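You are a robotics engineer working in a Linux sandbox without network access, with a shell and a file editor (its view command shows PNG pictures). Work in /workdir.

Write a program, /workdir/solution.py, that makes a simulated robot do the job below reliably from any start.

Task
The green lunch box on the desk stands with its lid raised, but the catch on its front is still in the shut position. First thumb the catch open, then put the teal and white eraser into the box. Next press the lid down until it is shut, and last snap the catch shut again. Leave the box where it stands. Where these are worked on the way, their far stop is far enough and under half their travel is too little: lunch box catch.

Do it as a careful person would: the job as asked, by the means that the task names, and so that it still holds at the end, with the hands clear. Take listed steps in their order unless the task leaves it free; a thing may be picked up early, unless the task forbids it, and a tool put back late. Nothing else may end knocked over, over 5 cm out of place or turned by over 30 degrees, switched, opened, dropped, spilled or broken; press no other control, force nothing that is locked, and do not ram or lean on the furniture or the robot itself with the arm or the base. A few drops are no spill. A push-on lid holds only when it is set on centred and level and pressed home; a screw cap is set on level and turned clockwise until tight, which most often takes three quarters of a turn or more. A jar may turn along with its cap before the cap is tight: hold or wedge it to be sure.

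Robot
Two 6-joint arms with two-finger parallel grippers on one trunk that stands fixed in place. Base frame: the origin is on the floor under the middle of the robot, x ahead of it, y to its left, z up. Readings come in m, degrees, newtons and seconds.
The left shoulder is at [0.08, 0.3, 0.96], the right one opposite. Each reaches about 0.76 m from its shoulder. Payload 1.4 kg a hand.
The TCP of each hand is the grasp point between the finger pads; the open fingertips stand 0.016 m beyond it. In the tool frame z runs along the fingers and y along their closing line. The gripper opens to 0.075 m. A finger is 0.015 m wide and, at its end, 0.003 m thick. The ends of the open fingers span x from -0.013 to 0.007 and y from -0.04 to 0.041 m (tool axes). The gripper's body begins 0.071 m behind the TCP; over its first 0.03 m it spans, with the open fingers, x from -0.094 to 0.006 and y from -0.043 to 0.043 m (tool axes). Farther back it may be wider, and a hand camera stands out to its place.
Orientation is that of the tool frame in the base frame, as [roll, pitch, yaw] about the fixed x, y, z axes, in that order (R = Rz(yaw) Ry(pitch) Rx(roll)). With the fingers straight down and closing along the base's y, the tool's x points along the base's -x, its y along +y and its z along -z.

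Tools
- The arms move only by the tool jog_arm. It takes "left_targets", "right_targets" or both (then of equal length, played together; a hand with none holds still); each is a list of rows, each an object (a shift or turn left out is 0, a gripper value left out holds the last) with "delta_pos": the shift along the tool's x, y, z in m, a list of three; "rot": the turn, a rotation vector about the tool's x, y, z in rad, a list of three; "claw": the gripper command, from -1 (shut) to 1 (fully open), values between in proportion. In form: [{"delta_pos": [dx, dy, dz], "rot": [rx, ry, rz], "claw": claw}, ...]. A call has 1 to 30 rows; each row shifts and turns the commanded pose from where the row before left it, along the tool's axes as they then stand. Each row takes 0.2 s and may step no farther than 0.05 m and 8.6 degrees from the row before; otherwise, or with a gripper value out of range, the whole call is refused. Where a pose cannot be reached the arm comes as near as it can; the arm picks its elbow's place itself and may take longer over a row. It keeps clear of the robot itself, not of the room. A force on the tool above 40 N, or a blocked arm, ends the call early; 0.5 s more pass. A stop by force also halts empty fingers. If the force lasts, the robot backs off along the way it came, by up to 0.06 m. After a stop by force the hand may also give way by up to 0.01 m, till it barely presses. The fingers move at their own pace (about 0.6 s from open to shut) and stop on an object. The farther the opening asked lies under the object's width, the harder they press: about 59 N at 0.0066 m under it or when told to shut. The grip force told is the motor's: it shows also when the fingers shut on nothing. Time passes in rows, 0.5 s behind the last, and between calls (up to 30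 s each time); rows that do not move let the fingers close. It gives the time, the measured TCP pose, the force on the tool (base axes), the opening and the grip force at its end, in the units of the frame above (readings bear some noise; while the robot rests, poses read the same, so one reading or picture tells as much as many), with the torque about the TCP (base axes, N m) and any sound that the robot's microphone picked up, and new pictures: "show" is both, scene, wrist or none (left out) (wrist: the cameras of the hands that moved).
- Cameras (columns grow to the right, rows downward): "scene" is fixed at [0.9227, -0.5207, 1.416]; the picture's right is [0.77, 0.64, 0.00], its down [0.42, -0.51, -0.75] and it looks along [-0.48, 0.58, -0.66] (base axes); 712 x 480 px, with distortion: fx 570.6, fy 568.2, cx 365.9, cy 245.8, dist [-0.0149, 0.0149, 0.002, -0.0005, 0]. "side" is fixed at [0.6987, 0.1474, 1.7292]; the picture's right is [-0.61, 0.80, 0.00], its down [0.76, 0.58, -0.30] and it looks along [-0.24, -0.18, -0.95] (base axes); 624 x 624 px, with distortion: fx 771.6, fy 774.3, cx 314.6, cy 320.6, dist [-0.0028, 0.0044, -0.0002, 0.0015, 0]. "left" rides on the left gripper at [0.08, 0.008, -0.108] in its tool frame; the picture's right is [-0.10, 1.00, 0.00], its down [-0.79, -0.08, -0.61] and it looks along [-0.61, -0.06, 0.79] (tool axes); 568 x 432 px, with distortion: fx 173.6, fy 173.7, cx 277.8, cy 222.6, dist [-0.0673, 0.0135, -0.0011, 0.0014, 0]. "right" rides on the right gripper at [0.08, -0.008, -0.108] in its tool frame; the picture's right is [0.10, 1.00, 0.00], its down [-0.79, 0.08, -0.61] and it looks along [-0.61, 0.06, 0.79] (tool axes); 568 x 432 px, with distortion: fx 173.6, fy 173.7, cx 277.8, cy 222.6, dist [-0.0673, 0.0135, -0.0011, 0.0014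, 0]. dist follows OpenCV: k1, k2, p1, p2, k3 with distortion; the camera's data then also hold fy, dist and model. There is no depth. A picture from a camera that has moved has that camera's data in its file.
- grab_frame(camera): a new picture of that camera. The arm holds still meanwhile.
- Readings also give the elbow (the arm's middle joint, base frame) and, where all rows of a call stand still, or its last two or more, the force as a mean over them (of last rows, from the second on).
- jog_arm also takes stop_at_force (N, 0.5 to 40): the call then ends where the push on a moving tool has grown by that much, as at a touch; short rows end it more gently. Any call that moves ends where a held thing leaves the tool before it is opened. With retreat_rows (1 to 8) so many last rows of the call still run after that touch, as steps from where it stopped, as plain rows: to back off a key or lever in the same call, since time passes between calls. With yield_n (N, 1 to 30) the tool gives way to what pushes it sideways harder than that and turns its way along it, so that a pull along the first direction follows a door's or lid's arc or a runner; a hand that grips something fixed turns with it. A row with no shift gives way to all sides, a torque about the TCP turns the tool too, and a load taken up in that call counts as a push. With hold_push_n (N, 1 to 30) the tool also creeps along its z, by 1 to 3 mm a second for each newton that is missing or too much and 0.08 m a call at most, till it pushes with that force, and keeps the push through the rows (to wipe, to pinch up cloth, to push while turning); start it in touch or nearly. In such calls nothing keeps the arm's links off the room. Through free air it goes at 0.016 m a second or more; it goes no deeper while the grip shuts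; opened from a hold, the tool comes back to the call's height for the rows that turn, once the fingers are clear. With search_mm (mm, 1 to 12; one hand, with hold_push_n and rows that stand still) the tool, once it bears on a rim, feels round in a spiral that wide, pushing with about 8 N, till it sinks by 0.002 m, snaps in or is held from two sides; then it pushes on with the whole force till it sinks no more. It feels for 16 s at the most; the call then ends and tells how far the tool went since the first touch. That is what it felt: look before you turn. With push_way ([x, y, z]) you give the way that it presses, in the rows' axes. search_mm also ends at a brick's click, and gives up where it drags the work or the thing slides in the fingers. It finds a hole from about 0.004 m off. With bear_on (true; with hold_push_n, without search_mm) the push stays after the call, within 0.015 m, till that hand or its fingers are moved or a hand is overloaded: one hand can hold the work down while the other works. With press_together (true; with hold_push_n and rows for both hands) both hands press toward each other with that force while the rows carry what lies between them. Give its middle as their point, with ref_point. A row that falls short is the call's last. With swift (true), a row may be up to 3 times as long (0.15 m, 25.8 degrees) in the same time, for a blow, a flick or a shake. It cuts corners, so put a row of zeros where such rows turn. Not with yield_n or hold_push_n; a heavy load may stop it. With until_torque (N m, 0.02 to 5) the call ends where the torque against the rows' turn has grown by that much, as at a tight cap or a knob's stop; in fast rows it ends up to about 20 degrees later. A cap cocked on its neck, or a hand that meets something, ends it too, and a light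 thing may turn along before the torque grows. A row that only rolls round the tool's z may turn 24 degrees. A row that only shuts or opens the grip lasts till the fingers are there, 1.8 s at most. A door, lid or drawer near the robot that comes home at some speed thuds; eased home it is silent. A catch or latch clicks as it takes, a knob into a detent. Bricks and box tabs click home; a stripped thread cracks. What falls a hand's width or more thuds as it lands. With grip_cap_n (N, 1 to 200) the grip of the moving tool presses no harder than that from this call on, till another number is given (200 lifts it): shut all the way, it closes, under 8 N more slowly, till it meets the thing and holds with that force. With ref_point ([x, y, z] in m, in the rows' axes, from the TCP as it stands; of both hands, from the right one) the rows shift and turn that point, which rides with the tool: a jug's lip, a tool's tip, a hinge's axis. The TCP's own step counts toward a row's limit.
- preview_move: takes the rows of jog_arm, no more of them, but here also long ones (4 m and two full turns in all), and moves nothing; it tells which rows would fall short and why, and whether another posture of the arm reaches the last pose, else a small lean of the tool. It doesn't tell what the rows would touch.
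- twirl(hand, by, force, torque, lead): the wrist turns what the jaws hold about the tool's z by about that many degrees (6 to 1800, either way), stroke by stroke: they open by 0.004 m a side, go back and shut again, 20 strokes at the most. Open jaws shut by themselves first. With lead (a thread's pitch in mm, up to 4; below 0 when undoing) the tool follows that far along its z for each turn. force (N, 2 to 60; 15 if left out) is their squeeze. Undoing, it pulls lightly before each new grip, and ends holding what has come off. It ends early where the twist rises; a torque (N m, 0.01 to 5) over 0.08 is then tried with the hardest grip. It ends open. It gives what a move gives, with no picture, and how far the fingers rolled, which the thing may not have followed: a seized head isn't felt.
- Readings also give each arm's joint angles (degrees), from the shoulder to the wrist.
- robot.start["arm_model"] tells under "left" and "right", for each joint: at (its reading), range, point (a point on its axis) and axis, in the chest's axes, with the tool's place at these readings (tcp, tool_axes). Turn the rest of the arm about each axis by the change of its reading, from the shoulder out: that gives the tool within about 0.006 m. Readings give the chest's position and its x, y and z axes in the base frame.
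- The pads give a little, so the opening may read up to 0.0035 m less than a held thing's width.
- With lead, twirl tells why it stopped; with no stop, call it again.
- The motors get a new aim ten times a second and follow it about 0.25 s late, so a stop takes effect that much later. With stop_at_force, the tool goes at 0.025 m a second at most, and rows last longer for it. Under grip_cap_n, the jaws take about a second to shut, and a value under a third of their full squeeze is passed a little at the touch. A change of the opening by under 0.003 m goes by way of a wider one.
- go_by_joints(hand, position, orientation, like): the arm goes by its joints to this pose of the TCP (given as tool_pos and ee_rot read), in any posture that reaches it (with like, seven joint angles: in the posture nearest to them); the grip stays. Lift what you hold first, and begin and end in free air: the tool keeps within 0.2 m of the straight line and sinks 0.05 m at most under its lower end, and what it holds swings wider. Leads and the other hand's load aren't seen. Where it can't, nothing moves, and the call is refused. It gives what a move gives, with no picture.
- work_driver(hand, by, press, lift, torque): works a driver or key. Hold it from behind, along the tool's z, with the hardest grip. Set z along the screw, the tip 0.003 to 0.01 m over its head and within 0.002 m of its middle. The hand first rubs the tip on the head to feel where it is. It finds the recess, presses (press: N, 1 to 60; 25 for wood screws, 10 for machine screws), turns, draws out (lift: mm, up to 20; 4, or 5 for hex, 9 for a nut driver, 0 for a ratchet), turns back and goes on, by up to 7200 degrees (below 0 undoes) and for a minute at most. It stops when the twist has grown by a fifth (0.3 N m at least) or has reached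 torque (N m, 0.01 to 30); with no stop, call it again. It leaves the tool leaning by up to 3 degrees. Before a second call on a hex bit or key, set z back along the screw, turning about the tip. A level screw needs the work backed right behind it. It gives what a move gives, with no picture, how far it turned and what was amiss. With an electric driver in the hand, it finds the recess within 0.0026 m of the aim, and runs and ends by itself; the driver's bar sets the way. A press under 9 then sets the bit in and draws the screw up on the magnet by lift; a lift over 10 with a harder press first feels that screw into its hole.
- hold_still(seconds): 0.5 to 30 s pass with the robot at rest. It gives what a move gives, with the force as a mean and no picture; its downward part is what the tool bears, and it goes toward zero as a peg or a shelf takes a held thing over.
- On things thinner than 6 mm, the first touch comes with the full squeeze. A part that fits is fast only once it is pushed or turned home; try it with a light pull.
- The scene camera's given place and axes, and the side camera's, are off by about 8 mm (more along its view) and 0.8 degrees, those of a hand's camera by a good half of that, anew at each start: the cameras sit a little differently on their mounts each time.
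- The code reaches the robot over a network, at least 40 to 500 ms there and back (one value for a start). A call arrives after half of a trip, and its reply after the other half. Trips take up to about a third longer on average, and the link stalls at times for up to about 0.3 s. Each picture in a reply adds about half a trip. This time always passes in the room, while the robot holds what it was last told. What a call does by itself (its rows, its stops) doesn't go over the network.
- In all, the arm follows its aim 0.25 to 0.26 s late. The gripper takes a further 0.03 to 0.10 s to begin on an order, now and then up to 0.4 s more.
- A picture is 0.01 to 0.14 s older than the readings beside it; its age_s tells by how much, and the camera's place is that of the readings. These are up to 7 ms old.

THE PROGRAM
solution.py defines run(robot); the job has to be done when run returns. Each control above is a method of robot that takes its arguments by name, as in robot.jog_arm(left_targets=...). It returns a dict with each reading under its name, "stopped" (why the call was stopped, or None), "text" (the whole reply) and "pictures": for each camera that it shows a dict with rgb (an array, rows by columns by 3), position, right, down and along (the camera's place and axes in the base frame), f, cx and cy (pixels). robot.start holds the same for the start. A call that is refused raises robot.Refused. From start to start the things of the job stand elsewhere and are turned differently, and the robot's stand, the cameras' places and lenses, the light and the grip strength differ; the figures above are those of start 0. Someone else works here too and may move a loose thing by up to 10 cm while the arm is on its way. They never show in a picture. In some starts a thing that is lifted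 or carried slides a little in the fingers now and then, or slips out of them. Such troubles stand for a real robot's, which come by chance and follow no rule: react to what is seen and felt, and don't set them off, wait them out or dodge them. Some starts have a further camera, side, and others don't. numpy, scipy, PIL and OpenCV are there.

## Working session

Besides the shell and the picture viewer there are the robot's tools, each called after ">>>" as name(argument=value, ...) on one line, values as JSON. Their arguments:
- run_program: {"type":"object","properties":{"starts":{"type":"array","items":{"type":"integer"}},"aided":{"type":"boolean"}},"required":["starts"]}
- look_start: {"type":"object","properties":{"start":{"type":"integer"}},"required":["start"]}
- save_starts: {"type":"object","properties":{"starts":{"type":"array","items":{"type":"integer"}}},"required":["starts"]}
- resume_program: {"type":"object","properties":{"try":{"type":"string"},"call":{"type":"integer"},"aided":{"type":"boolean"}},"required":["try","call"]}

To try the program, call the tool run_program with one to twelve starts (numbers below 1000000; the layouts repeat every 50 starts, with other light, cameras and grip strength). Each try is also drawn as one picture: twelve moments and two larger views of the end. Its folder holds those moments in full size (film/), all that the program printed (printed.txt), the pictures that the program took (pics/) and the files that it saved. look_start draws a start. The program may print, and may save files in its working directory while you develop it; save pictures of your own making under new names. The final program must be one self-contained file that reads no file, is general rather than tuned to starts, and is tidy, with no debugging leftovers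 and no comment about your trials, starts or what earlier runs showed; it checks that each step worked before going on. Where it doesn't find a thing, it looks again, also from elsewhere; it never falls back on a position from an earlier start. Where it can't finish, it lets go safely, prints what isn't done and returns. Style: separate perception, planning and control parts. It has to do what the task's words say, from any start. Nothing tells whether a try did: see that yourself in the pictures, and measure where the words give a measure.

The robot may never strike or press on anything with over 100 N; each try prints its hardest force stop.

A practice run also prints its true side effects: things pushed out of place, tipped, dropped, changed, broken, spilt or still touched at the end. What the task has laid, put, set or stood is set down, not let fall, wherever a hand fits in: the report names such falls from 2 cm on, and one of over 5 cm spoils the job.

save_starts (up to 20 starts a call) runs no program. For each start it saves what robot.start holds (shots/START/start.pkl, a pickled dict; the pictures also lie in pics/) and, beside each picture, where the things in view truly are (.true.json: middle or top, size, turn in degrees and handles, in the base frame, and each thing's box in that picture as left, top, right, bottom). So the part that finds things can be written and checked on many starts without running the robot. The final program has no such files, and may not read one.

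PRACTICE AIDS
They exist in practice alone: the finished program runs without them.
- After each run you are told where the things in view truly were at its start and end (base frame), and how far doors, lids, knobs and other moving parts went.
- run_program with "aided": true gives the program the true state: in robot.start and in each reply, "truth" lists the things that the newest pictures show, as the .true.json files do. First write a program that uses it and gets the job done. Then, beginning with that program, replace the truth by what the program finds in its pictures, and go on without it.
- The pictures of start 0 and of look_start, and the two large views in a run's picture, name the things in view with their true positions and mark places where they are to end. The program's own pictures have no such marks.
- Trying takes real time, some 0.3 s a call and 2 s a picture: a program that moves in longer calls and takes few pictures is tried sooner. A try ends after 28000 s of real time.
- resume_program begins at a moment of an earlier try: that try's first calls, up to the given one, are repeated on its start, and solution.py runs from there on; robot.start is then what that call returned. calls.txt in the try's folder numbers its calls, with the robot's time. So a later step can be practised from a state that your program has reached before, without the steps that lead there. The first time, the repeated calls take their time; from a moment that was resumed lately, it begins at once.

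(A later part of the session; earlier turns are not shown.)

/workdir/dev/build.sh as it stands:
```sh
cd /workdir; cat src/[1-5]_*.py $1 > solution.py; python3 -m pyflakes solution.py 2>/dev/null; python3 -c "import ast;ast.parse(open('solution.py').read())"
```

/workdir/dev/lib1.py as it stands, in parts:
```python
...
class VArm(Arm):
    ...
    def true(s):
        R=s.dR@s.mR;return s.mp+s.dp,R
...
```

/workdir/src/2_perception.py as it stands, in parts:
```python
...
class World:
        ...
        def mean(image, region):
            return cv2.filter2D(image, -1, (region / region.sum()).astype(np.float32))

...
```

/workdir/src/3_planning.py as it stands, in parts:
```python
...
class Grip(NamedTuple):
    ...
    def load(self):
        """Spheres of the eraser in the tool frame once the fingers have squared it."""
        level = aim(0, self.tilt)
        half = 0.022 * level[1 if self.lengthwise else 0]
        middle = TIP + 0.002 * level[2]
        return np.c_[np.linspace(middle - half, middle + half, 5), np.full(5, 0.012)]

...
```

```bash
cd /workdir && ls dev runs shots | head -150; cat dev/w0.py; cat dev/mock.py; cat dev/dbg.py; cat dev/tr.sh; cat dev/ed.py
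```

```text
dev:
build.sh
crop.py
crop2.py
data.py
dbg.py
dbgf.py
e1.py
e2.py
e3.py
e4.py
e5.py
e6.py
ed.py
er.pkl
er0.res
er1.res
es0.res
es1.res
fault.py
fm.py
fm2.py
force.py
g.pkl
jl.py
kin.py
lib0.py
lib1.py
m1.png
mk.sh
mk0.txt
mk1.txt
mock.py
mont.py
ov.py
scan.py
solution_v1.py
solution_v2.py
solution_v3.py
summ.py
t1.py
t10.py
t2.py
t3.py
t4.py
t5.py
t6.py
t7.py
t8.py
t9.py
tr.sh
u1.py
u10.py
u11.py
u12.py
u13.py
u14.py
u15.py
u16.py
u17.py
u18.py
u19.py
u2.py
u20.py
u21.py
u22.py
u23.py
u24.py
u25.py
u26.py
u3.py
u4.py
u5.py
u6.py
u7.py
u8.py
u9.py
v1.py
v2.py
v3.py
v4.py
v5.py
v6.py
v7.py
v8.py
v9.py
vis0.py
w0.py
w1.py
x1.py
x2.py
x2b.py
x3.py
x4.py
x4b.py

runs:
003_start8
004_start0
004_start1
004_start10
004_start16
004_start24
004_start28
004_start3
004_start5
005_start8
006_start8
007_start8
008_start8
009_start8
010_start0
010_start12
010_start28
011_start0
011_start11
011_start16
011_start26
012_start11
012_start26
013_start10
013_start11
013_start21
013_start24
013_start26
013_start27
014_start2
014_start28
014_start32
014_start5
014_start7
014_start8
015_start24
016_start24
017_start13
017_start2
017_start20
017_start24
017_start28
017_start3
018_start24
019_start24
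019_start53
019_start55
019_start57
019_start61
019_start63
019_start71
019_start74
020_start53
import sys,glob,pickle,time,json
exec(''.join(open(f).read() for f in sorted(glob.glob('/workdir/src/[1-5]_*.py'))))
np.set_printoptions(precision=3,suppress=True,linewidth=200)
ST=pickle.load(open('/workdir/shots/0/start.pkl','rb'))
def mk(x,y,yaw,lid=75,catch=0):
    w=World({s:Chain(ST,s) for s in SIDES});w.x[:6]=x,y,.76,yaw,lid,catch;return w,Planner(w)
def desc(P):
    z=P.R[:,2];tip=P.out(TIP)*1000;az=np.degrees(np.arctan2(z[1],z[0]));t=np.degrees(np.arccos(-z[2]))
    return f"({tip[0]:.0f},{tip[1]:.0f},{tip[2]:.0f} a{az:.0f} t{t:.0f} r{np.degrees(turn_vector(aim(az,t).T@P.R)[2]):.0f})"
# kinematic mock: usage mock.py first last [retry]
import sys,glob,pickle,time,traceback
exec(''.join(open(f).read() for f in sorted(glob.glob('/workdir/src/[1-5]_*.py'))))
np.set_printoptions(precision=1,suppress=True,linewidth=200)
ST=pickle.load(open('/workdir/shots/0/start.pkl','rb'))
def caller():
    f=sys._getframe(2);n=[]
    while f:
        if isinstance(f.f_locals.get('self'),Job) and f.f_code.co_name not in('do',): n.append(f.f_code.co_name)
        f=f.f_back
    return '.'.join(n[::-1])
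import os;NEAR=os.environ.get('NEAR')
class Rob: start=ST
S={}
def follow(self,path,step):
    job=S['job'];c=caller();st=job.state_of(self);other=job.other_arm_spheres(self);qs=q0=self.q
    for g in path:
        for q in np.linspace(q0,g,2+int(np.abs(g-q0).max()/2)):
            sp=job.planner.arm_spheres(self.side,q,st);r=separation(sp,other)
            if r<S['arm'][0]: S['arm']=(r,c)
            S['minx']=min(S['minx'],(job.planner.beam_clearance(self.side,q)/2+.002,c[-25:]+str(np.round(self.world.box().into(self.world.tool(self.side,q).out(TIP))*1000))))
            if step==Arm.BRISK:
                r=job.planner.clearance(self.side,q,st)
                if r<S['box'][0]: S['box']=(r,c)
        q0=g
    if path: self.rig.joints[self.side]=path[-1]+S['rng'].normal(0,.1,6)
    if job.carrier is not self: self.rig.reading[self.side+'_opening']=(self.claw+1)/2*FULL_OPENING
    if 'lower_lid' in c and step==Arm.GENTLE: self.world.x[4]=50 if self.world.lid>55 else 0
    if S['retry'] and S['rng'].random()<S['retry']*(8 if job.carrier is self else 1) and 'withdraw' not in c and S['n']<3:
        S['n']+=1;S['log'].append('R:'+c.split('.')[0][:6]+'.'+c.split('.')[-1])
        if job.carrier is self:
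            p=self.world.tool(self.side,qs+(self.q-qs)*S['rng'].random()).out(TIP);self.rig.reading[self.side+'_opening']=0
            l=self.world.box().into(p)
            if self.world.in_box(p) or abs(l[1])>.13 or l[0]<-.1: self.world.x[6:8]=p[:2]
            else: self.world.x[6:8]=self.world.box().out([l[0],.13*np.sign(l[1]),0])[:2]
            self.world.x[8]+=S['rng'].normal(0,30);S['log'].append(f'slip{np.round(self.world.box().into(self.world.eraser().p)[:2]*1000)}')
        raise Retry('injected')
    return np.zeros(6)
Arm.follow=follow
def press(self,pose,force,step=0):
    if caller()=='open_catch' and force[2]!=-1.5:
        self.rig.joints[self.side]=self.world.joints_for(self.side,pose.shifted(-.02*self.world.box().R[:,0]));self.world.x[5]=80
        if S['rng'].random()<.8: self.world.x[4]=105
Arm.press=press
def ease(self):
    self.pressing=False
    if caller()=='shut_catch': self.world.x[5]=0
Arm.ease=ease
def grip(self,opening,force=200):
    self.set_opening(opening);job=S['job']
    if force<100: opening=.021
    if caller().endswith('set_down'):
        t=self.tool;self.world.x[6:8]=self.tip[:2];self.world.x[8]=np.degrees(np.arctan2(t.R[1,1],t.R[0,1]))+90*(not job.grasp.grip.lengthwise)
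        S['log'].append(f'put:{self.side[0]}{job.grasp.grip.tilt}'+'L'*int(job.grasp.grip.lengthwise))
    self.rig.reading[self.side+'_opening']=opening
Arm.grip=grip
Rig.call=lambda s,*a,**k:None;Rig.calibrate=lambda s:None;Job.find_box=lambda s:None;Job.look=lambda s,*a,**k:None;Job.find_eraser=lambda s:None;Job.spot_eraser=lambda s,*a:True
_bp=Planner.best_pair
def bp(self,*a):
    r=_bp(self,*a);z=list(r[1].stops.values())[-1].pose.R[:,2];S['log'].append(f'{r[1].side[0]}t{np.degrees(np.arccos(-z[2])):.0f}a{np.degrees(np.arctan2(z[1],z[0])):.0f}');return r
Planner.best_pair=bp
def one(seed,retry):
    rng=np.random.default_rng(seed);job=Job(Rob);job.rig.reading=dict(ST);w=job.world
    while True:
        w.x[:4]=rng.uniform(.445,.665),rng.uniform(-.22,-.04),.76,rng.uniform(-16,16);w.x[4:6]=75,0
        if np.hypot(w.x[0]-.06,w.x[1]-.3)<.735: break
    while True:
        w.x[6:9]=rng.uniform(.4,.68),w.x[1]+rng.uniform(.1,.4),rng.uniform(0,360)
        l=w.box().into(w.eraser().out(cuboid((-.031,-.011,0),(.031,.011,0))))
        if np.all((l[:,1]>.125)|(l[:,0]<-.105)): break
    if NEAR: w.x[0]=rng.uniform(.435,.475);w.x[6]=max(w.x[6],.4);w.x[7]=max(w.x[7],w.x[1]+.19)
    S.update(job=job,rng=rng,arm=(9,''),box=(9,''),minx=(9,''),log=[],retry=retry,n=0);o=f'{seed} b{w.x[0]:.3f},{w.x[1]:.3f},{w.x[3]:.0f} e{w.x[6]:.3f},{w.x[7]:.3f},{w.x[8]%180:.0f}';t=time.time()
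    g=globals();g['print']=lambda *a:S['log'].append(a[0][13:]) if 'injected' not in a[0] else None
    try: job.do();r='ok'
    except GiveUp as e: r=f'FAIL {job.steps[0][0]}: {e}'
    except Exception: r='CRASH'+traceback.format_exc()[-600:]
    del g['print']
    print(o,r,f"arm{S['arm'][0]*1000:.0f}",S['arm'][1] if S['arm'][0]<.012 else '',f"box{S['box'][0]*1000:.0f}",S['box'][1] if S['box'][0]<.006 else '',f"x{S['minx'][0]*1000:.0f}",S['minx'][1] if S['minx'][0]<.004 else '',*S['log'],f'{time.time()-t:.0f}s',flush=True)
if __name__=='__main__':
    for seed in eval(sys.argv[1]): one(seed,float(sys.argv[2]) if len(sys.argv)>2 else 0)


import pickle as _pk, time as _tm
np.set_printoptions(precision=1, suppress=True, linewidth=220)
_NOSIDE = False; _LOG = []; _T = {}; _OUT = []
def _say(*a):
    _OUT.append(' '.join(str(x) for x in a))
def _desc(P):
    z=P.R[:,2];tip=P.out(TIP)*1000;az=np.degrees(np.arctan2(z[1],z[0]));t=np.degrees(np.arccos(-z[2]))
    return f"({tip[0]:.0f},{tip[1]:.0f},{tip[2]:.0f} a{az:.0f} t{t:.0f} r{np.degrees(turn_vector(aim(az,t).T@P.R)[2]):.0f})"
def _caller():
    import sys
    f=sys._getframe(2);n=[]
    while f:
        if isinstance(f.f_locals.get('self'),Job) and f.f_code.co_name not in('do','w'): n.append(f.f_code.co_name)
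        f=f.f_back
    return '.'.join(n[::-1]).replace('open_catch','oc').replace('stow_eraser','se').replace('shut_lid','sl').replace('shut_catch','sc')
def _wrap(cls,name,after):
    old=getattr(cls,name)
    def w(self,*a,**k):
        r=old(self,*a,**k);after(self,r,*a,**k);return r
    setattr(cls,name,w)
_N=[0]
def _call(self,r,name,**k):
    _N[0]+=1
    if r.get('truth'):
        for t in (r['truth'] if isinstance(r['truth'],list) else r['truth'].values()): _T[t['name']]=t
    extra={k:v for k,v in r.items() if (not k.startswith(('left','right','chest')) or 'reach' in k or 'short' in k) and k not in('text','time','truth','pictures','stops so far') and v}
    if extra: _say('   !',_N[0],extra)
_wrap(Rig,'call',_call)
_J=[]
def _send(self,r,*a,**k):
    _J.append((_N[0],self.side,_caller(),self.command.copy(),self.q.copy(),self.heading.copy(),self.bias.copy(),self.lag.copy()))
    J=self.chain.tip_levers(self.q);w=1/np.array([.4,1.,.8,.08,.04,.04]);F=np.linalg.lstsq(J*w[:,None],self.STIFFNESS*np.radians(self.command-self.bias-self.q)*w,rcond=None)[0]
    _say(f"{_N[0]} {self.rig.reading['time']:.0f}s {self.side[0]} {_caller()}",_desc(self.world.box().inverse()@self.tool),'F',np.round(F@self.world.box().R).astype(int),f'op {self.opening*1000:.0f}')
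_wrap(Arm,'send',_send)
def _truth():
    if 'lunch box' not in _T: return ''
    b=_T['lunch box'];return f"| {b['centre'][0]*1000:.0f},{b['centre'][1]*1000:.0f},{b['yaw']+90:.0f} tilt {b['tilt']} L{_T.get('lunch box lid',{}).get('now')} C{_T.get('lunch box catch',{}).get('now')}"
_H=[]
_old_misses=Outline.misses
def _misses(self,view,*a):
    r=_old_misses(self,view,*a);_H.append(f"{view.name[:2]}{10*np.sum(np.abs(r)<1.5)/max(self.count,1):.0f}"+('' if self.count>=60 else f'/{self.count}'));del _H[:-8];return r
Outline.misses=_misses
def _keep(kind,self,x,P,views):
    _LOG.append(dict(n=_N[0],kind=kind,x=x,P=P,after=self.x.copy(),mounts={k:(m.p,m.R) for k,m in self.mounts.items()},truth=dict(_T),views=[_pack(v) for v in views]))
_old_track=World.fit_box
def _track(self,views,*a,**k):
    x,P=self.x.copy(),self.P.copy();ok=_old_track(self,views,*a,**k);_keep('box',self,x,P,views)
    jump=[(self.box().into(self.tool(v.name,v.joints[v.name]).out(TIP))-self.box(x).into(self.tool(v.name,v.joints[v.name],x).out(TIP)))*1000 for v in views if v.name in SIDES]
    _say(f"  {_N[0]} BOX[{len(_LOG)-1}]",ok,*_H[-len(views):],*[np.round(j).astype(int) for j in jump],f"{self.x[0]*1000:.0f},{self.x[1]*1000:.0f},{self.x[3]:.0f} L{self.lid:.1f} C{self.catch:.0f}",_truth());return ok
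World.fit_box=_track
_PK={}
def _pack(v):
    if id(v) not in _PK: _PK[id(v)]=v.rgb,dict(name=v.name,joints=v.joints,openings=v.openings,picture=dict(rgb=v.rgb,position=v.stated.p,right=v.stated.R[:,0],down=v.stated.R[:,1],along=v.stated.R[:,2],f=v.focal[0],fy=v.focal[1],cx=v.centre[0],cy=v.centre[1],dist=v.distortion))
    r=_PK.pop(id(v))[1];return r
_old_adopt=World.adopt
def _adopt(self,S):
    x,P=self.x.copy(),self.P.copy();ok=_old_adopt(self,S);e=_T.get('eraser');_keep('eraser',self,x,P,[s.view for s in S])
    _say(f"  {_N[0]} ERASER[{len(_LOG)-1}]",ok,*[f'{s.view.name[:2]}:{s.score:.2f}' for s in S],*_H[-1:],f"at {self.x[6]*1000:.0f},{self.x[7]*1000:.0f},{self.x[8]:.0f}",e and (e['centre'],e['yaw'],e['tilt']));return ok
World.adopt=_adopt
if _NOSIDE:
    _wrap(Rig,'__init__',lambda self,r,*a:setattr(self,'cameras',['scene']))
_wrap(Planner,'best_pair',lambda s,r,*a:_say('PAIR',*[f'{p.side} {p.cost:.1f} {_desc(list(p.stops.values())[-1].pose)}' for p in r]))
_run=run
def run(robot):
    import traceback,builtins
    t=_tm.time();g=globals();g['print']=lambda *a:(_say('>>>',*a),builtins.print(*a))
    try: _run(robot)
    except Exception: print(traceback.format_exc()[-1500:])
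    open('trace.txt','w').write('\n'.join(_OUT)+'\n');_pk.dump(dict(log=_LOG,joints=_J,start={k:v for k,v in robot.start.items() if k!='pictures'}),open('log.pkl','wb'))
    builtins.print('sounds',[o.split()[1]+o.split()[-1][1:-2] for o in _OUT if 'heard' in o],'calls',_N[0],'real',round(_tm.time()-t))
# usage: tr.sh rundir from to : compact trace
awk -v a=$2 -v b=$3 '{n=$1+0; if($1=="!")n=$2+0; if(n>0)c=n; if(c>=a&&c<=b)print}' /workdir/runs/$1/trace.txt | sed "s/\['//;s/', '/ /g;s/'\]//;s/  */ /g;s/\.approach/.ap/;s/\.travel/.tr/;s/hold_down/hd/;s/ tilt 0//;s/ op 0$//" | cut -c1-190
def edit(p,pairs):
    s=open('/workdir/src/'+p).read()
    for a,b in pairs:
        assert s.count(a)==1,(p,s.count(a),a)
        s=s.replace(a,b)
    open('/workdir/src/'+p,'w').write(s)
def between(p,a,b,new):
    s=open('/workdir/src/'+p).read();assert s.count(a)==1,(a,s.count(a));i=s.index(a);j=s.index(b,i) if b else len(s)
    open('/workdir/src/'+p,'w').write(s[:i]+new+s[j:])
```

```bash
cd /workdir && cat dev/w1.py; ls runs | tail -25; ls shots; cat runs/029_start43/printed.txt; tail -30 runs/029_start43/calls.txt | cut -c1-220; ls shots/44 shots/44/pics
```

```text
exec(open('dev/w0.py').read())
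w,p=mk(.6,-.2,0);c=w.chains['left']
print(c.points,c.limits.T,c.tool.into(c.wrist),sep='\n');print('links',[np.linalg.norm(c.points[i+1]-c.points[i]) for i in range(1,4)])
for s in (43,44,46): print(pickle.load(open(f'shots/{s}/start.pkl','rb'))['chest position'])
# max tip radius against tilt and elbow spare
for z in (.0025,.043,.074):
  row=[]
  for t in (30,40,50,60,70,80,90):
    out=[]
    for need in (22,10):
        for r in np.arange(.9,.4,-.002):
            q=c.inverse(Pose.putting(TIP,c.points[0]*[1,1,0]+[r,0,.76+z],aim(0,t)))
            if c.spare(q)[2]>need and np.linalg.norm(c.forward(q).out(TIP)[2]-.76-z)<1e-3: break
        out.append(f'{r:.3f}')
    row.append(f't{t}:'+'/'.join(out))
  print(z,*row)
027_start325
027_start328
027_start362
028_start313
028_start402
028_start405
028_start408
028_start411
028_start414
028_start417
028_start420
028_start423
028_start426
028_start429
028_start432
029_start40
029_start41
029_start42
029_start43
029_start44
029_start45
029_start46
029_start47
029_start48
029_start49
0
1
10
11
12
13
14
15
16
17
18
19
2
20
21
22
23
24
25
26
27
28
29
3
30
31
32
33
34
4
43
44
46
5
6
7
8
9
Could not yet snap the catch shut: the right arm fell short of its way.
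Could not yet snap the catch shut: the two hands cannot both reach the box.
Could not yet snap the catch shut: the two hands cannot both reach the box.
Could not yet snap the catch shut: the two hands cannot both reach the box.
Could not yet snap the catch shut: the two hands cannot both reach the box.
Could not yet snap the catch shut: the two hands cannot both reach the box.
Not done: snap the catch shut (every attempt failed).
133 281.8 s jog_arm
134 282.6 s jog_arm
135 285.6 s jog_arm
136 287.4 s jog_arm
137 290.8 s jog_arm
138 293.8 s jog_arm
139 296.4 s hold_still
140 297.2 s go_by_joints
141 301.1 s jog_arm
142 303.6 s hold_still
143 303.7 s grab_frame
144 303.9 s grab_frame
145 304.0 s grab_frame
146 304.1 s grab_frame
147 310.8 s grab_frame
148 311.0 s grab_frame
149 311.1 s grab_frame
150 311.3 s grab_frame
151 317.3 s grab_frame
152 317.4 s grab_frame
153 317.6 s grab_frame
154 317.7 s grab_frame
155 323.2 s grab_frame
156 323.4 s grab_frame
157 323.5 s grab_frame
158 323.6 s grab_frame
159 327.9 s grab_frame
160 328.0 s grab_frame
161 328.2 s grab_frame
162 328.3 s grab_frame
shots/44:
pics
start.pkl

shots/44/pics:
000_left.json
000_left.png
000_left.true.json
000_right.json
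000_right.png
000_right.true.json
000_scene.json
000_scene.png
000_scene.true.json
000_side.json
000_side.png
000_side.true.json
```

View /workdir/shots/46/pics/000_scene.png

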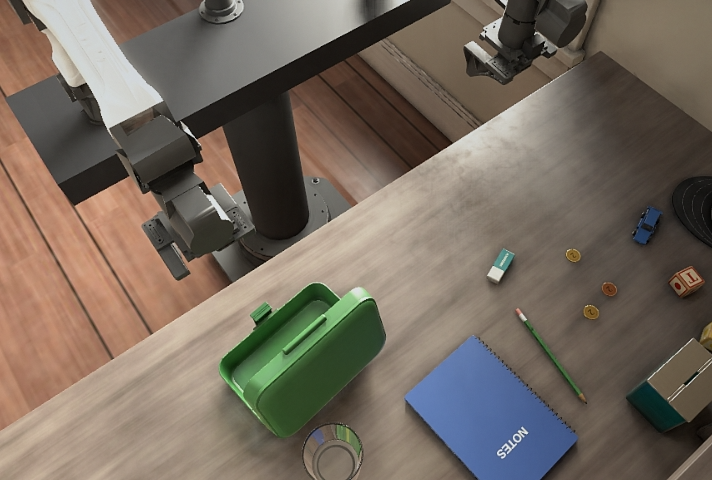

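```bash
cd /workdir && python3 dev/w1.py; python3 - <<'E'
import json
for s in (43,44,46):
    d=json.load(open(f'/workdir/shots/{s}/pics/000_scene.true.json'))
    print(s,[ (t['name'],t.get('centre'),t.get('size'),t.get('yaw')) for t in (d if isinstance(d,list) else d.get('things',d.values()))])
E
```

```text
[[0.06  0.3   0.919]
 [0.08  0.3   0.96 ]
 [0.199 0.299 1.196]
 [0.441 0.298 1.125]
 [0.48  0.298 1.051]
 [0.441 0.298 1.016]]
[[-148.  -88.    2.  -88.    2. -118.]
 [ 173.  118.  175.   88.  178.  118.]]
[-0.044  0.    -0.166]
links [np.float64(0.2639934279485003), np.float64(0.252215364321843), np.float64(0.08387693365878374)]
[-0.0001, 0.0001, 0.96]
[0.0001, 0.0, 0.9601]
[0.0001, -0.0001, 0.9601]
0.0025 t30:0.620/0.634 t40:0.662/0.684 t50:0.700/0.900 t60:0.730/0.750 t70:0.754/0.764 t80:0.766/0.772 t90:0.766/0.772
0.043 t30:0.614/0.622 t40:0.658/0.668 t50:0.698/0.712 t60:0.732/0.794 t70:0.756/0.778 t80:0.772/0.782 t90:0.776/0.782
0.074 t30:0.608/0.614 t40:0.654/0.660 t50:0.694/0.704 t60:0.730/0.746 t70:0.758/0.900 t80:0.776/0.792 t90:0.782/0.790
43 [('lunch box catch', [0.338, -0.098, 0.807], None, None), ('eraser', [0.531, 0.085, 0.766], [0.062, 0.022, 0.012], 175.0), ('lunch box', [0.416, -0.088, 0.781], [0.21, 0.138, 0.043], -83.0), ('lunch box lid', [0.489, -0.079, 0.881], None, None), ('toy car', [0.604, 0.39, 0.773], [0.072, 0.028, 0.018], -70.0), ('front wheel', [0.611, 0.37, 0.766], None, None), ('rear wheel', [0.597, 0.41, 0.766], None, None), ('coin', [0.65, 0.25, 0.761], [0.024, 0.024, 0.002], -90.0), ('tumbler', [0.68, -0.27, 0.806], [0.08, 0.078, 0.092], -90.0), ('letter block', [0.714, 0.35, 0.777], [0.034, 0.034, 0.034], -102.0), ('pencil', [0.664, 0.09, 0.764], [0.172, 0.008, 0.008], -8.0), ('coin', [0.73, 0.25, 0.761], [0.024, 0.024, 0.002], -90.0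), ('sponge', [0.67, -0.51, 0.778], None, None), ('coin', [0.74, 0.195, 0.761], [0.024, 0.024, 0.002], -90.0), ('water bottle', [0.78, -0.37, 0.866], [0.064, 0.064, 0.213], -90.0), ('notebook', [0.679, -0.05, 0.766], [0.155, 0.21, 0.013], -86.0)]
44 [('lunch box catch', [0.549, -0.219, 0.807], None, None), ('eraser', [0.526, 0.109, 0.766], [0.062, 0.022, 0.012], -12.0), ('lunch box', [0.627, -0.217, 0.781], [0.21, 0.138, 0.043], -88.0), ('lunch box lid', [0.701, -0.215, 0.881], None, None), ('coin', [0.75, 0.2, 0.761], [0.024, 0.024, 0.002], -90.0), ('tumbler', [0.78, -0.32, 0.806], [0.08, 0.078, 0.092], -90.0), ('toy car', [0.798, 0.34, 0.773], [0.072, 0.028, 0.018], -70.0), ('front wheel', [0.805, 0.32, 0.766], None, None)]
46 [('lunch box catch', [0.54, -0.284, 0.807], None, None), ('eraser', [0.691, 0.085, 0.766], [0.062, 0.022, 0.012], -70.0), ('lunch box', [0.618, -0.274, 0.781], [0.21, 0.138, 0.043], -83.0), ('lunch box lid', [0.691, -0.265, 0.881], None, None), ('coin', [0.75, 0.2, 0.761], [0.024, 0.024, 0.002], -90.0), ('tumbler', [0.78, -0.32, 0.806], [0.08, 0.078, 0.092], -90.0), ('rear wheel', [0.782, 0.36, 0.766], None, None), ('toy car', [0.789, 0.34, 0.773], [0.072, 0.028, 0.018], -70.0), ('front wheel', [0.796, 0.32, 0.766], None, None)]
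```

```bash
cd /workdir && sh dev/build.sh dev/dbg.py && head -c 3500 runs/005_start8/printed.txt; echo; ls runs/*/trace.txt | tail -5; r=$(ls runs/*/trace.txt | tail -1 | cut -d/ -f2); sh dev/tr.sh $r 8 50
```

```text
 r 1.1 lag [-1.8  0.9 -6.8] F [ 0.  -0.5 -2.9] op 0.0749 
 r 2.9 lag [-0.5 -0.1 -1.5] F [3.2 0.4 0.6] op 0.0749 
mount [-4.75 -1.75  0.    0.    0.    0.  ] 0.7692837120219521
 r 8.0 lag [-3.   0.9  2.6] F [-6.6 -2.9  0.5] op 0.0001 
  LOOK  tip [-63.1  -3.7  88.3] dp [ 0.3 -4.5 -4.1] dR [ 0.1  1.7 -0.2] n 118 med 0.12 | box ([0.515, -0.15, 0.781], -90.0, 0) lid 75.0 catch 0.0
 r 9.2 lag [2.1 1.3 5.9] F [ 0.2 -0.3  1.1] op 0.0001 
  LOOK  tip [-51.6   0.1  76.5] dp [ 1.5 -5.8 -3.6] dR [ 0.2  1.7 -0.3] n 132 med 0.09 | box ([0.515, -0.15, 0.781], -90.0, 0) lid 75.0 catch 0.0
 r 11.2 lag [3.1 0.  6.1] F [-1.  -0.6  2.5] op 0.0001 
  LOOK  tip [-57.1  -2.1  50. ] dp [ 1.2 -6.9 -3.9] dR [ 0.2  1.6 -0.4] n 124 med 0.11 | box ([0.515, -0.15, 0.781], -90.0, 0) lid 75.0 catch 0.0
 r 12.3 lag [ 3.4 -0.4  4.9] F [ 0.5 -0.8  1. ] op 0.0001 
  LOOK  tip [-59.5  -0.7  47.8] dp [ 1.3 -7.3 -3.9] dR [ 0.2  1.6 -0.2] n 125 med 0.13 | box ([0.515, -0.15, 0.781], -90.0, 0) lid 75.1 catch 0.0
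 r 13.3 lag [ 7.  -0.1  3.7] F [3.3 1.2 1.2] op 0.0001 
  LOOK  tip [-58.7  -0.3  46.3] dp [ 1.4 -7.3 -4.3] dR [ 0.1  1.7 -0.2] n 125 med 0.14 | box ([0.515, -0.15, 0.781], -90.0, 0) lid 75.4 catch 0.2
 r 14.4 lag [9.8 0.4 3.7] F [6.7 2.5 0.5] op 0.0001 
  LOOK  tip [-58.5  -0.3  45.9] dp [ 1.6 -7.7 -4.7] dR [ 0.1  1.6 -0.3] n 123 med 0.15 | box ([0.515, -0.15, 0.781], -90.0, 0) lid 75.7 catch 0.4
 r 15.5 lag [12.3  0.7  3.4] F [5.1 0.8 0.3] op 0.0001 
  LOOK  tip [-58.5  -0.3  46. ] dp [ 2.  -8.  -4.3] dR [ 0.1  1.5 -0.2] n 121 med 0.15 | box ([0.515, -0.15, 0.781], -90.0, 0) lid 79.1 catch 0.5
 r 16.5 lag [11.8  1.1  4.2] F [5.6 1.5 0.7] op 0.0001 
  LOOK  tip [-58.8  -0.6  46.8] dp [ 1.2 -8.7 -4.4] dR [0.1 1.6 0.1] n 118 med 0.16 | box ([0.511, -0.15, 0.781], -90.0, 0) lid 105.0 catch 0.5
 r 17.6 lag [12.7  1.1  4.8] F [ 4.   1.2 -0.5] op 0.0001 
  LOOK  tip [-58.9  -0.4  47.1] dp [ 2.1 -8.6 -4.6] dR [0.1 1.5 0. ] n 119 med 0.21 | box ([0.51, -0.15, 0.781], -90.0, 0) lid 105.0 catch 0.4
 r 18.6 lag [12.2  1.3  4.8] F [4.3 0.7 0.9] op 0.0001 
  LOOK  tip [-59.1  -0.6  47.3] dp [ 1.5 -9.  -4.4] dR [0.2 1.5 0.3] n 117 med 0.2 | box ([0.506, -0.15, 0.781], -90.0, 0) lid 105.0 catch 0.5
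 r 19.7 lag [13.9  1.3  5. ] F [5.3 0.7 1.5] op 0.0001 
  LOOK  tip [-59.2  -0.5  47.5] dp [ 1.5 -7.9 -4.5] dR [0.1 1.4 0.2] n 118 med 0.22 | box ([0.505, -0.149, 0.781], -90.0, 0) lid 105.0 catch 0.6
 r 20.7 lag [13.4  1.8  5.3] F [ 6.6  2.  -1.2] op 0.0001 
  LOOK  tip [-59.2  -0.4  47.6] dp [ 2.1 -8.3 -4.7] dR [0.1 1.5 0.3] n 117 med 0.18 | box ([0.502, -0.149, 0.781], -90.0, 0) lid 105.0 catch 0.5
 r 21.7 lag [13.5  1.6  5.4] F [5.7 1.4 0.4] op 0.0001 
  LOOK  tip [-59.3  -0.4  47.8] dp [ 1.8 -8.1 -4.6] dR [0.1 1.5 0.3] n 117 med 0.2 | box ([0.499, -0.149, 0.781], -90.0, 0) lid 105.0 catch 0.5
 r 22.7 lag [14.1  1.9  5.7] F [3.7 0.4 0.5] op 0.0001 
  LOOK  tip [-59.5  -0.5  48.1] dp [ 2.  -8.5 -4.7] dR [0.1 1.4 0.4] n 117 med 0.18 | box ([0.497, -0.149, 0.781], -90.0, 0) lid 105.0 catch 0.6
 r 23.8 lag [14.9  2.2  5.7] F [6.  2.2 0. ] op 0.0001 
  LOOK  tip [-59.3  -0.3  48.1] dp [ 2.4 -8.6 -4.7] dR [0.  1.5 0.3] n 118 med 0.22 | box ([0.495, -0.149, 0.782], -90.0, 0) lid 105.0 catch 0.5
 r 24.8 lag [14.6  2.   5.4] F [ 4.7 -0.7  0.3] op 0.0001 
  LOOK  tip [-59.4  -0.6  48.1] dp [ 1.5 -8.7 -4.3] dR [0.1 1.4 0.2] n 117 med 0.19 | box ([0.491, -0.149, 0.781], -90.0, 0) lid 105.0 catch 0.5
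 r 26.0 lag [-0.5 -5.2 -7.9] F [ 1.3 -0.7 -2.6] op 0.0001 
  LOOK  tip [-64.6  -2.6  64.2] dp [ 1
runs/023_start119/trace.txt
runs/023_start122/trace.txt
runs/023_start123/trace.txt
runs/023_start125/trace.txt
runs/026_start312/trace.txt
 8 BOX[0] True sc6 si7 le9 ri8 [29 21 -2] [-34 24 -4] 612,-90,8 L75.1 C1 | 611,-90,9 L75.0 C0.0
PAIR left 4.5 (-25,45,7 a-57 t40 r-45) right 1.0 (-93,0,30 a0 t45 r0)
10 29s l oc.hd.ap (-47,58,107 a-57 t40 r-45) F [0 0 0]
 14 BOX[1] True le9 sc6 si7 [-4 0 -1] 611,-91,8 L75.2 C1 | 611,-90,9 L75.0 C0.0
15 34s l oc.hd.ap (-32,59,97 a-57 t40 r-45) F [0 0 0]
16 37s l oc.hd (-26,46,22 a-58 t40 r-46) F [ 1 -1 -2]
 17 BOX[2] True le8 [-1 0 0] 612,-90,8 L74.9 C1 | 611,-90,9 L75.0 C0.0
18 39s l oc.hd (-22,44,12 a-57 t41 r-44) F [0 0 0]
19 41s l oc.hd (-25,45,5 a-56 t40 r-44) F [-1 1 -7]
21 46s r oc.ap (-71,-0,110 a0 t45 r0) F [ 1 0 -1]
 25 BOX[3] True ri9 sc7 si6 [-1 -3 3] 612,-91,8 L75.4 C1 | 611,-90,9 L75.3 C0.0
26 51s r oc.ap (-59,0,98 a0 t45 r0) F [ 1 0 -2]
27 52s r oc (-50,-0,71 a-0 t45 r-0) F [ 2 0 -3]
 28 BOX[4] True ri8 [-1 2 -1] 613,-92,8 L75.4 C1 | 611,-90,9 L75.4 C0.0
29 54s r oc (-50,1,58 a-0 t45 r-0) F [ 2 0 -3]
30 56s r oc (-56,3,52 a1 t45 r1) F [-1 0 3]
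31 58s r oc (-58,2,51 a1 t45 r1) F [-3 -1 0]
32 59s r oc (-60,2,51 a1 t44 r1) F [-3 -1 -1]
33 60s r oc (-85,-3,31 a-0 t39 r-2) F [ 0 0 -2]
34 64s r oc (-90,0,34 a1 t46 r1) F [ 2 0 -2]
35 65s r oc (-89,-0,34 a1 t46 r1) F [-1 0 -1]
36 69s r oc (-58,-1,97 a1 t45 r0) F [0 0 0]
 39 BOX[5] True ri7 sc7 si6 [0 1 1] 613,-92,9 L103.8 C79 | 611,-90,9 L105.0 C80.0
40 74s r oc.park (-317,-223,155 a-4 t10 r-1) F [0 0 0]
42 79s l oc.let_up (-24,44,8 a-57 t40 r-45) F [0 0 0]
43 82s l oc.let_up (-33,58,92 a-57 t40 r-45) F [-1 1 2]
44 87s l oc.let_up.park (-209,490,156 a-14 t10 r-0) F [0 0 0]
 49 BOX[6] True le8 ri7 sc7 si7 [2 0 3] [ 1 -1 1] 613,-92,9 L103.9 C79 | 611,-90,9 L105.0 C80.0
 49 ERASER[7] True le:0.51 ri:0.24 sc:0.48 si:0.44 le8/11 at 576,202,36 ([0.568, 0.209, 0.766], 65.0, 0)
50 106s l se.pick.close_in.tr (10,297,81 a25 t40 r-0) F [0 0 1] op 46
```

>>> save_starts(starts=[35,36,37,38,39,40,41,42,45,47,48,49])

```text
shots/35: start.pkl, pics/000_scene.true.json, pics/000_right.true.json, pics/000_left.true.json, pics/000_side.true.json
shots/36: start.pkl, pics/000_scene.true.json, pics/000_right.true.json, pics/000_left.true.json, pics/000_side.true.json
shots/37: start.pkl, pics/000_scene.true.json, pics/000_right.true.json, pics/000_left.true.json, pics/000_side.true.json
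shots/38: start.pkl, pics/000_scene.true.json, pics/000_right.true.json, pics/000_left.true.json, pics/000_side.true.json
shots/39: start.pkl, pics/000_scene.true.json, pics/000_right.true.json, pics/000_left.true.json, pics/000_side.true.json
shots/40: start.pkl, pics/000_scene.true.json, pics/000_right.true.json, pics/000_left.true.json, pics/000_side.true.json
shots/41: start.pkl, pics/000_scene.true.json, pics/000_right.true.json, pics/000_left.true.json, pics/000_side.true.json
shots/42: start.pkl, pics/000_scene.true.json, pics/000_right.true.json, pics/000_left.true.json, pics/000_side.true.json
shots/45: start.pkl, pics/000_scene.true.json, pics/000_right.true.json, pics/000_left.true.json, pics/000_side.true.json
shots/47: start.pkl, pics/000_scene.true.json, pics/000_right.true.json, pics/000_left.true.json, pics/000_side.true.json
shots/48: start.pkl, pics/000_scene.true.json, pics/000_right.true.json, pics/000_left.true.json, pics/000_side.true.json
shots/49: start.pkl, pics/000_scene.true.json, pics/000_right.true.json, pics/000_left.true.json, pics/000_side.true.json
```

>>> run_program(starts=[43], aided=true)

```text
start 43: the program ran to its end; ended at 285 s after 143 calls; force stops 0; side effects: lunch box lid is still touched; picture: runs/032_start43/film.png
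truly, at the start (base frame, m): lunch box catch middle [0.338, -0.098, 0.807], turned to 0.0 degrees (shut 0.0, open 80.0); eraser middle [0.531, 0.085, 0.766], turned 175.0 degrees; lunch box middle [0.416, -0.088, 0.781], turned -83.0 degrees; lunch box lid middle [0.489, -0.079, 0.881], turned to 75.0 degrees (shut 0.0, open 105.0); toy car middle [0.604, 0.39, 0.773], turned -70.0 degrees; front wheel middle [0.611, 0.37, 0.766], turned to 0.0 degrees (shut 0.0, open 360.0); rear wheel middle [0.597, 0.41, 0.766], turned to 0.0 degrees (shut 0.0, open 360.0); coin middle [0.65, 0.25, 0.761], turned -90.0 degrees; tumbler middle [0.68, -0.27, 0.806], turned -90.0 degrees; letter block middle [0.714, 0.35, 0.777], turned -102.0 degrees; pencil middle [0.664, 0.09, 0.764], turned -8.0 degrees; coin middle [0.73, 0.25, 0.761], turned -90.0 degrees; sponge middle [0.67, -0.51, 0.778]; coin middle [0.74, 0.195, 0.761], turned -90.0 degrees; water bottle middle [0.78, -0.37, 0.866], turned -90.0 degrees; notebook middle [0.679, -0.05, 0.766], turned -86.0 degrees
truly, at the end (base frame, m): lunch box catch middle [0.323, -0.105, 0.787], turned to 80.0 degrees (shut 0.0, open 80.0); eraser middle [0.408, -0.09, 0.77], turned 135.0 degrees; lunch box middle [0.412, -0.092, 0.781], turned -82.0 degrees; lunch box lid middle [0.41, -0.093, 0.827], turned to -0.0 degrees (shut 0.0, open 105.0); notebook middle [0.679, -0.05, 0.766], turned -86.0 degrees; pencil middle [0.664, 0.09, 0.764], turned -8.0 degrees; tumbler middle [0.68, -0.27, 0.806], turned -90.0 degrees; coin middle [0.65, 0.25, 0.761], turned -90.0 degrees; coin middle [0.74, 0.195, 0.761], turned -90.0 degrees
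truly, parts that move: lunch box catch turns from 0 (shut) to 80 (open) degrees: 0 at the start, 0 to 80 on the way, 80 at the end; lunch box lid turns from 0 (shut) to 105 (open) degrees: 75 at the start, -0 to 105 on the way, -0 at the end; front wheel turns from 0 (shut) to 360 (open) degrees: 0 at the start, 0 to 0 on the way, 0 at the end; rear wheel turns from 0 (shut) to 360 (open) degrees: 0 at the start, 0 to 0 on the way, 0 at the end
Could not yet snap the catch shut: the right arm fell short of its way.
Could not yet snap the catch shut: the right arm fell short of its way.
Could not yet snap the catch shut: the right arm fell short of its way.
Could not yet snap the catch shut: the right arm fell short of its way.
Could not yet snap the catch shut: the right arm fell short of its way.
Could not yet snap the catch shut: the right arm fell short of its way.
Not done: snap the catch shut (every attempt failed).
sounds ['96click'] calls 143 real 523
```

```bash
cd /workdir && python3 - <<'E'
import json,glob,numpy as np
rows=[]
for s in range(50):
    T={}
    for f in glob.glob(f'/workdir/shots/{s}/pics/*.true.json'):
        d=json.load(open(f))
        for t in (d if isinstance(d,list) else d.get('things',d.values())): T[t['name']]=t
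    b=T['lunch box'];e=T.get('eraser');c=T.get('tumbler')
    rows.append((b['centre'][0],b['centre'][1],b['yaw']+90,*(e['centre'][:2] if e else (0,0)),s,c and c['centre'][:2]))
for r in sorted(rows,key=lambda r:-np.hypot(r[0]-.06,r[1]-.3))[:12]: print(r,round(np.hypot(r[0]-.06,r[1]-.3),3))
print()
for r in sorted(rows)[:8]: print(r)
A=np.array([r[:5] for r in rows]);print(A.min(0),A.max(0),A.mean(0),A.std(0));print(np.sort(A[:,0]));print(np.sort(A[:,1]));print(np.sort(A[:,3]));print(np.sort(A[:,4]))
E
```

```text
(0.618, -0.274, 7.0, 0.691, 0.085, 46, [0.78, -0.32]) 0.801
(0.627, -0.217, 2.0, 0.526, 0.109, 44, [0.78, -0.32]) 0.767
(0.586, -0.218, -8.0, 0.49, -0.043, 47, [0.73, -0.32]) 0.738
(0.571, -0.215, 0.0, 0.567, 0.143, 11, [0.78, -0.32]) 0.725
(0.6, -0.179, 0.0, 0.49, -0.01, 10, [0.78, -0.32]) 0.722
(0.556, -0.214, -2.0, 0.609, 0.038, 26, [0.73, -0.27]) 0.714
(0.579, -0.189, 1.0, 0.444, 0.042, 21, [0.73, -0.32]) 0.713
(0.659, -0.086, 10.0, 0.593, 0.167, 0, [0.78, -0.27]) 0.713
(0.631, -0.097, -5.0, 0.494, 0.169, 39, [0.73, -0.27]) 0.695
(0.533, -0.203, -10.0, 0.577, 0.029, 17, [0.73, -0.32]) 0.69
(0.65, -0.052, -10.0, 0.569, 0.208, 48, [0.78, -0.22]) 0.687
(0.614, -0.1, 0.0, 0.575, 0.134, 29, [0.73, -0.27]) 0.683

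(0.416, -0.088, 7.0, 0.531, 0.085, 43, [0.68, -0.27])
(0.45, -0.133, 10.0, 0.508, 0.116, 28, [0.68, -0.27])
(0.459, -0.146, -11.0, 0.526, 0.101, 24, [0.73, -0.27])
(0.459, -0.083, 11.0, 0.543, 0.086, 49, [0.73, -0.27])
(0.463, -0.062, 15.0, 0.426, 0.156, 2, [0.73, -0.22])
(0.471, -0.067, -9.0, 0.451, 0.289, 32, [0.68, -0.22])
(0.478, -0.033, -5.0, 0.546, 0.122, 37, [0.73, -0.22])
(0.487, -0.21, -14.0, 0.434, 0.202, 45, [0.73, -0.22])
[  0.416  -0.274 -15.      0.42   -0.043] [ 0.659 -0.033 15.     0.691  0.289] [ 0.54186 -0.12482  0.64     0.54446  0.13242] [0.05570997 0.0573354  7.47732573 0.07248012 0.07153379]
[0.416 0.45  0.459 0.459 0.463 0.471 0.478 0.487 0.494 0.501 0.502 0.502
 0.504 0.507 0.508 0.511 0.511 0.515 0.515 0.517 0.518 0.519 0.526 0.531
 0.531 0.533 0.539 0.542 0.543 0.553 0.556 0.564 0.566 0.57  0.571 0.577
 0.579 0.586 0.593 0.594 0.6   0.609 0.611 0.613 0.614 0.618 0.627 0.631
 0.65  0.659]
[-0.274 -0.218 -0.217 -0.215 -0.214 -0.21  -0.205 -0.203 -0.189 -0.179
 -0.176 -0.169 -0.167 -0.166 -0.155 -0.15  -0.15  -0.148 -0.146 -0.14
 -0.133 -0.127 -0.126 -0.124 -0.12  -0.113 -0.109 -0.1   -0.1   -0.1
 -0.097 -0.094 -0.091 -0.09  -0.088 -0.087 -0.086 -0.085 -0.084 -0.083
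 -0.067 -0.062 -0.056 -0.052 -0.05  -0.05  -0.05  -0.05  -0.043 -0.033]
[0.42  0.426 0.429 0.434 0.444 0.451 0.454 0.462 0.465 0.466 0.484 0.485
 0.49  0.49  0.494 0.502 0.508 0.515 0.519 0.526 0.526 0.531 0.532 0.533
 0.535 0.541 0.543 0.546 0.563 0.567 0.568 0.569 0.57  0.575 0.577 0.582
 0.588 0.592 0.593 0.598 0.609 0.616 0.633 0.651 0.655 0.658 0.665 0.668
 0.684 0.691]
[-0.043 -0.01   0.023  0.029  0.038  0.04   0.042  0.042  0.049  0.051
  0.077  0.085  0.085  0.086  0.089  0.1    0.101  0.109  0.116  0.117
  0.122  0.122  0.123  0.126  0.134  0.143  0.147  0.151  0.154  0.154
  0.156  0.159  0.16   0.166  0.167  0.169  0.175  0.185  0.186  0.202
  0.203  0.205  0.208  0.209  0.228  0.234  0.236  0.241  0.241  0.289]
```

```bash
cd /workdir && sh dev/build.sh; sh dev/tr.sh 032_start43 95 135 | cut -c1-330; grep -m2 -n 'reach' runs/032_start43/trace.txt | cut -c1-900; grep -h 'reach' runs/0[12]*/trace.txt | cut -c1-500 | head -5
```

```text
95 217s l sl.lower_lid (-40,-3,79 a-10 t57 r90) F [-1 0 2] op 75
 ! 96 {'heard': 'click'}
96 220s l sl.lower_lid (-65,-7,91 a-10 t58 r90) F [-1 0 2] op 75
97 222s l sl.lower_lid (-96,-6,130 a-10 t58 r90) F [-1 1 1] op 75
 100 BOX[20] True le10 sc8 si8 [ 3 0 -1] 417,-90,8 L0.9 C67 | 412,-92,8 L-0.0 C80.0
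101 229s l sl.lower_lid.park (-22,458,155 a-13 t10 r-1) F [0 0 0] op 75
PAIR left 2.4 (-15,60,77 a-83 t20 r-45) right 9.8 (-80,0,50 a-30 t35 r-90)
104 245s l sl.press_lid.hd.ap (-27,67,143 a-82 t21 r-45) F [0 0 0]
 108 BOX[21] True le9 sc8 si8 [ 1 1 -1] 417,-90,8 L0.9 C67 | 412,-92,8 L-0.0 C80.0
109 250s l sl.press_lid.hd.ap (-17,70,129 a-83 t20 r-45) F [0 0 1]
110 252s l sl.press_lid.hd (-15,62,89 a-84 t19 r-46) F [ 0 -1 -4]
111 253s l sl.press_lid.hd (-16,60,90 a-84 t20 r-46) F [0 0 0]
 112 BOX[22] True le9 [ 0 0 -1] 417,-90,8 L1.3 C67 | 412,-92,8 L-0.0 C80.0
113 255s l sl.press_lid.hd (-14,58,80 a-82 t20 r-44) F [ 0 -1 -4]
114 257s l sl.press_lid.hd (-14,61,75 a-81 t19 r-43) F [ 0 0 -11]
 117 BOX[23] True le8 sc9 si8 [ 0 -2 2] 417,-90,8 L0.9 C67 | 412,-92,8 L-0.0 C80.0
118 261s r sc.ap (-131,3,41 a-30 t35 r-89) F [1 0 0]
 122 BOX[24] True ri9 sc9 si7 [ 1 -2 1] 417,-90,8 L0.6 C67 | 412,-92,8 L-0.0 C80.0
123 266s r sc.ap (-130,-1,26 a-30 t35 r-90) F [0 0 0]
 124 BOX[25] True ri9 [0 0 0] 417,-90,8 L0.4 C67 | 412,-92,8 L-0.0 C80.0
125 269s r sc.reach_under_catch (-118,-1,12 a-30 t35 r-90) F [ 0 0 -1]
126 270s r sc.reach_under_catch (-109,0,11 a-30 t35 r-90) F [ 0 0 -1]
 ! 127 {'right hand out of reach, approached as far as the arm can': 'row 2 (row 2: the arm would meet the other arm; short by 0.004 m and 0.0 degrees)'}
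>>> Could not yet snap the catch shut: the right arm fell short of its way.
128 272s r withdraw (-109,0,11 a-30 t35 r-90) F [0 0 0]
 ! 129 {'right hand out of reach, approached as far as the arm can': 'row 1 (row 1: the arm would meet the other arm; short by 0.004 m and 1.0 degrees)'}
>>> Could not yet snap the catch shut: the right arm fell short of its way.
130 273s r withdraw (-109,0,11 a-30 t35 r-90) F [0 0 0]
 ! 131 {'right hand out of reach, approached as far as the arm can': 'row 1 (row 1: the arm would meet the other arm; short by 0.004 m and 1.0 degrees)'}
>>> Could not yet snap the catch shut: the right arm fell short of its way.
132 275s r withdraw (-109,0,11 a-30 t35 r-90) F [0 0 0]
 ! 133 {'right hand out of reach, approached as far as the arm can': 'row 1 (row 1: the arm would meet the other arm; short by 0.004 m and 1.0 degrees)'}
>>> Could not yet snap the catch shut: the right arm fell short of its way.
134 277s r withdraw (-109,0,11 a-30 t35 r-90) F [0 0 0]
 ! 135 {'right hand out of reach, approached as far as the arm can': 'row 1 (row 1: the arm would meet the other arm; short by 0.004 m and 1.0 degrees)'}
>>> Could not yet snap the catch shut: the right arm fell short of its way.
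79:125 269s r sc.reach_under_catch (-118,-1,12 a-30 t35 r-90) F [ 0  0 -1] op 0
80:126 270s r sc.reach_under_catch (-109,0,11 a-30 t35 r-90) F [ 0  0 -1] op 0
106 226s l sc.reach_under_catch (-117,0,11 a-20 t55 r90) F [ 1 -1 -1] op 0
107 227s l sc.reach_under_catch (-109,0,10 a-20 t55 r90) F [ 1  0 -1] op 0
108 229s l sc.reach_under_catch (-97,-2,10 a-20 t55 r90) F [ 2  0 -1] op 0
110 212s l sc.reach_under_catch (-118,-3,11 a-20 t55 r90) F [ 1  0 -1] op 0
111 213s l sc.reach_under_catch (-119,2,5 a-20 t55 r91) F [0 0 0] op 0
```

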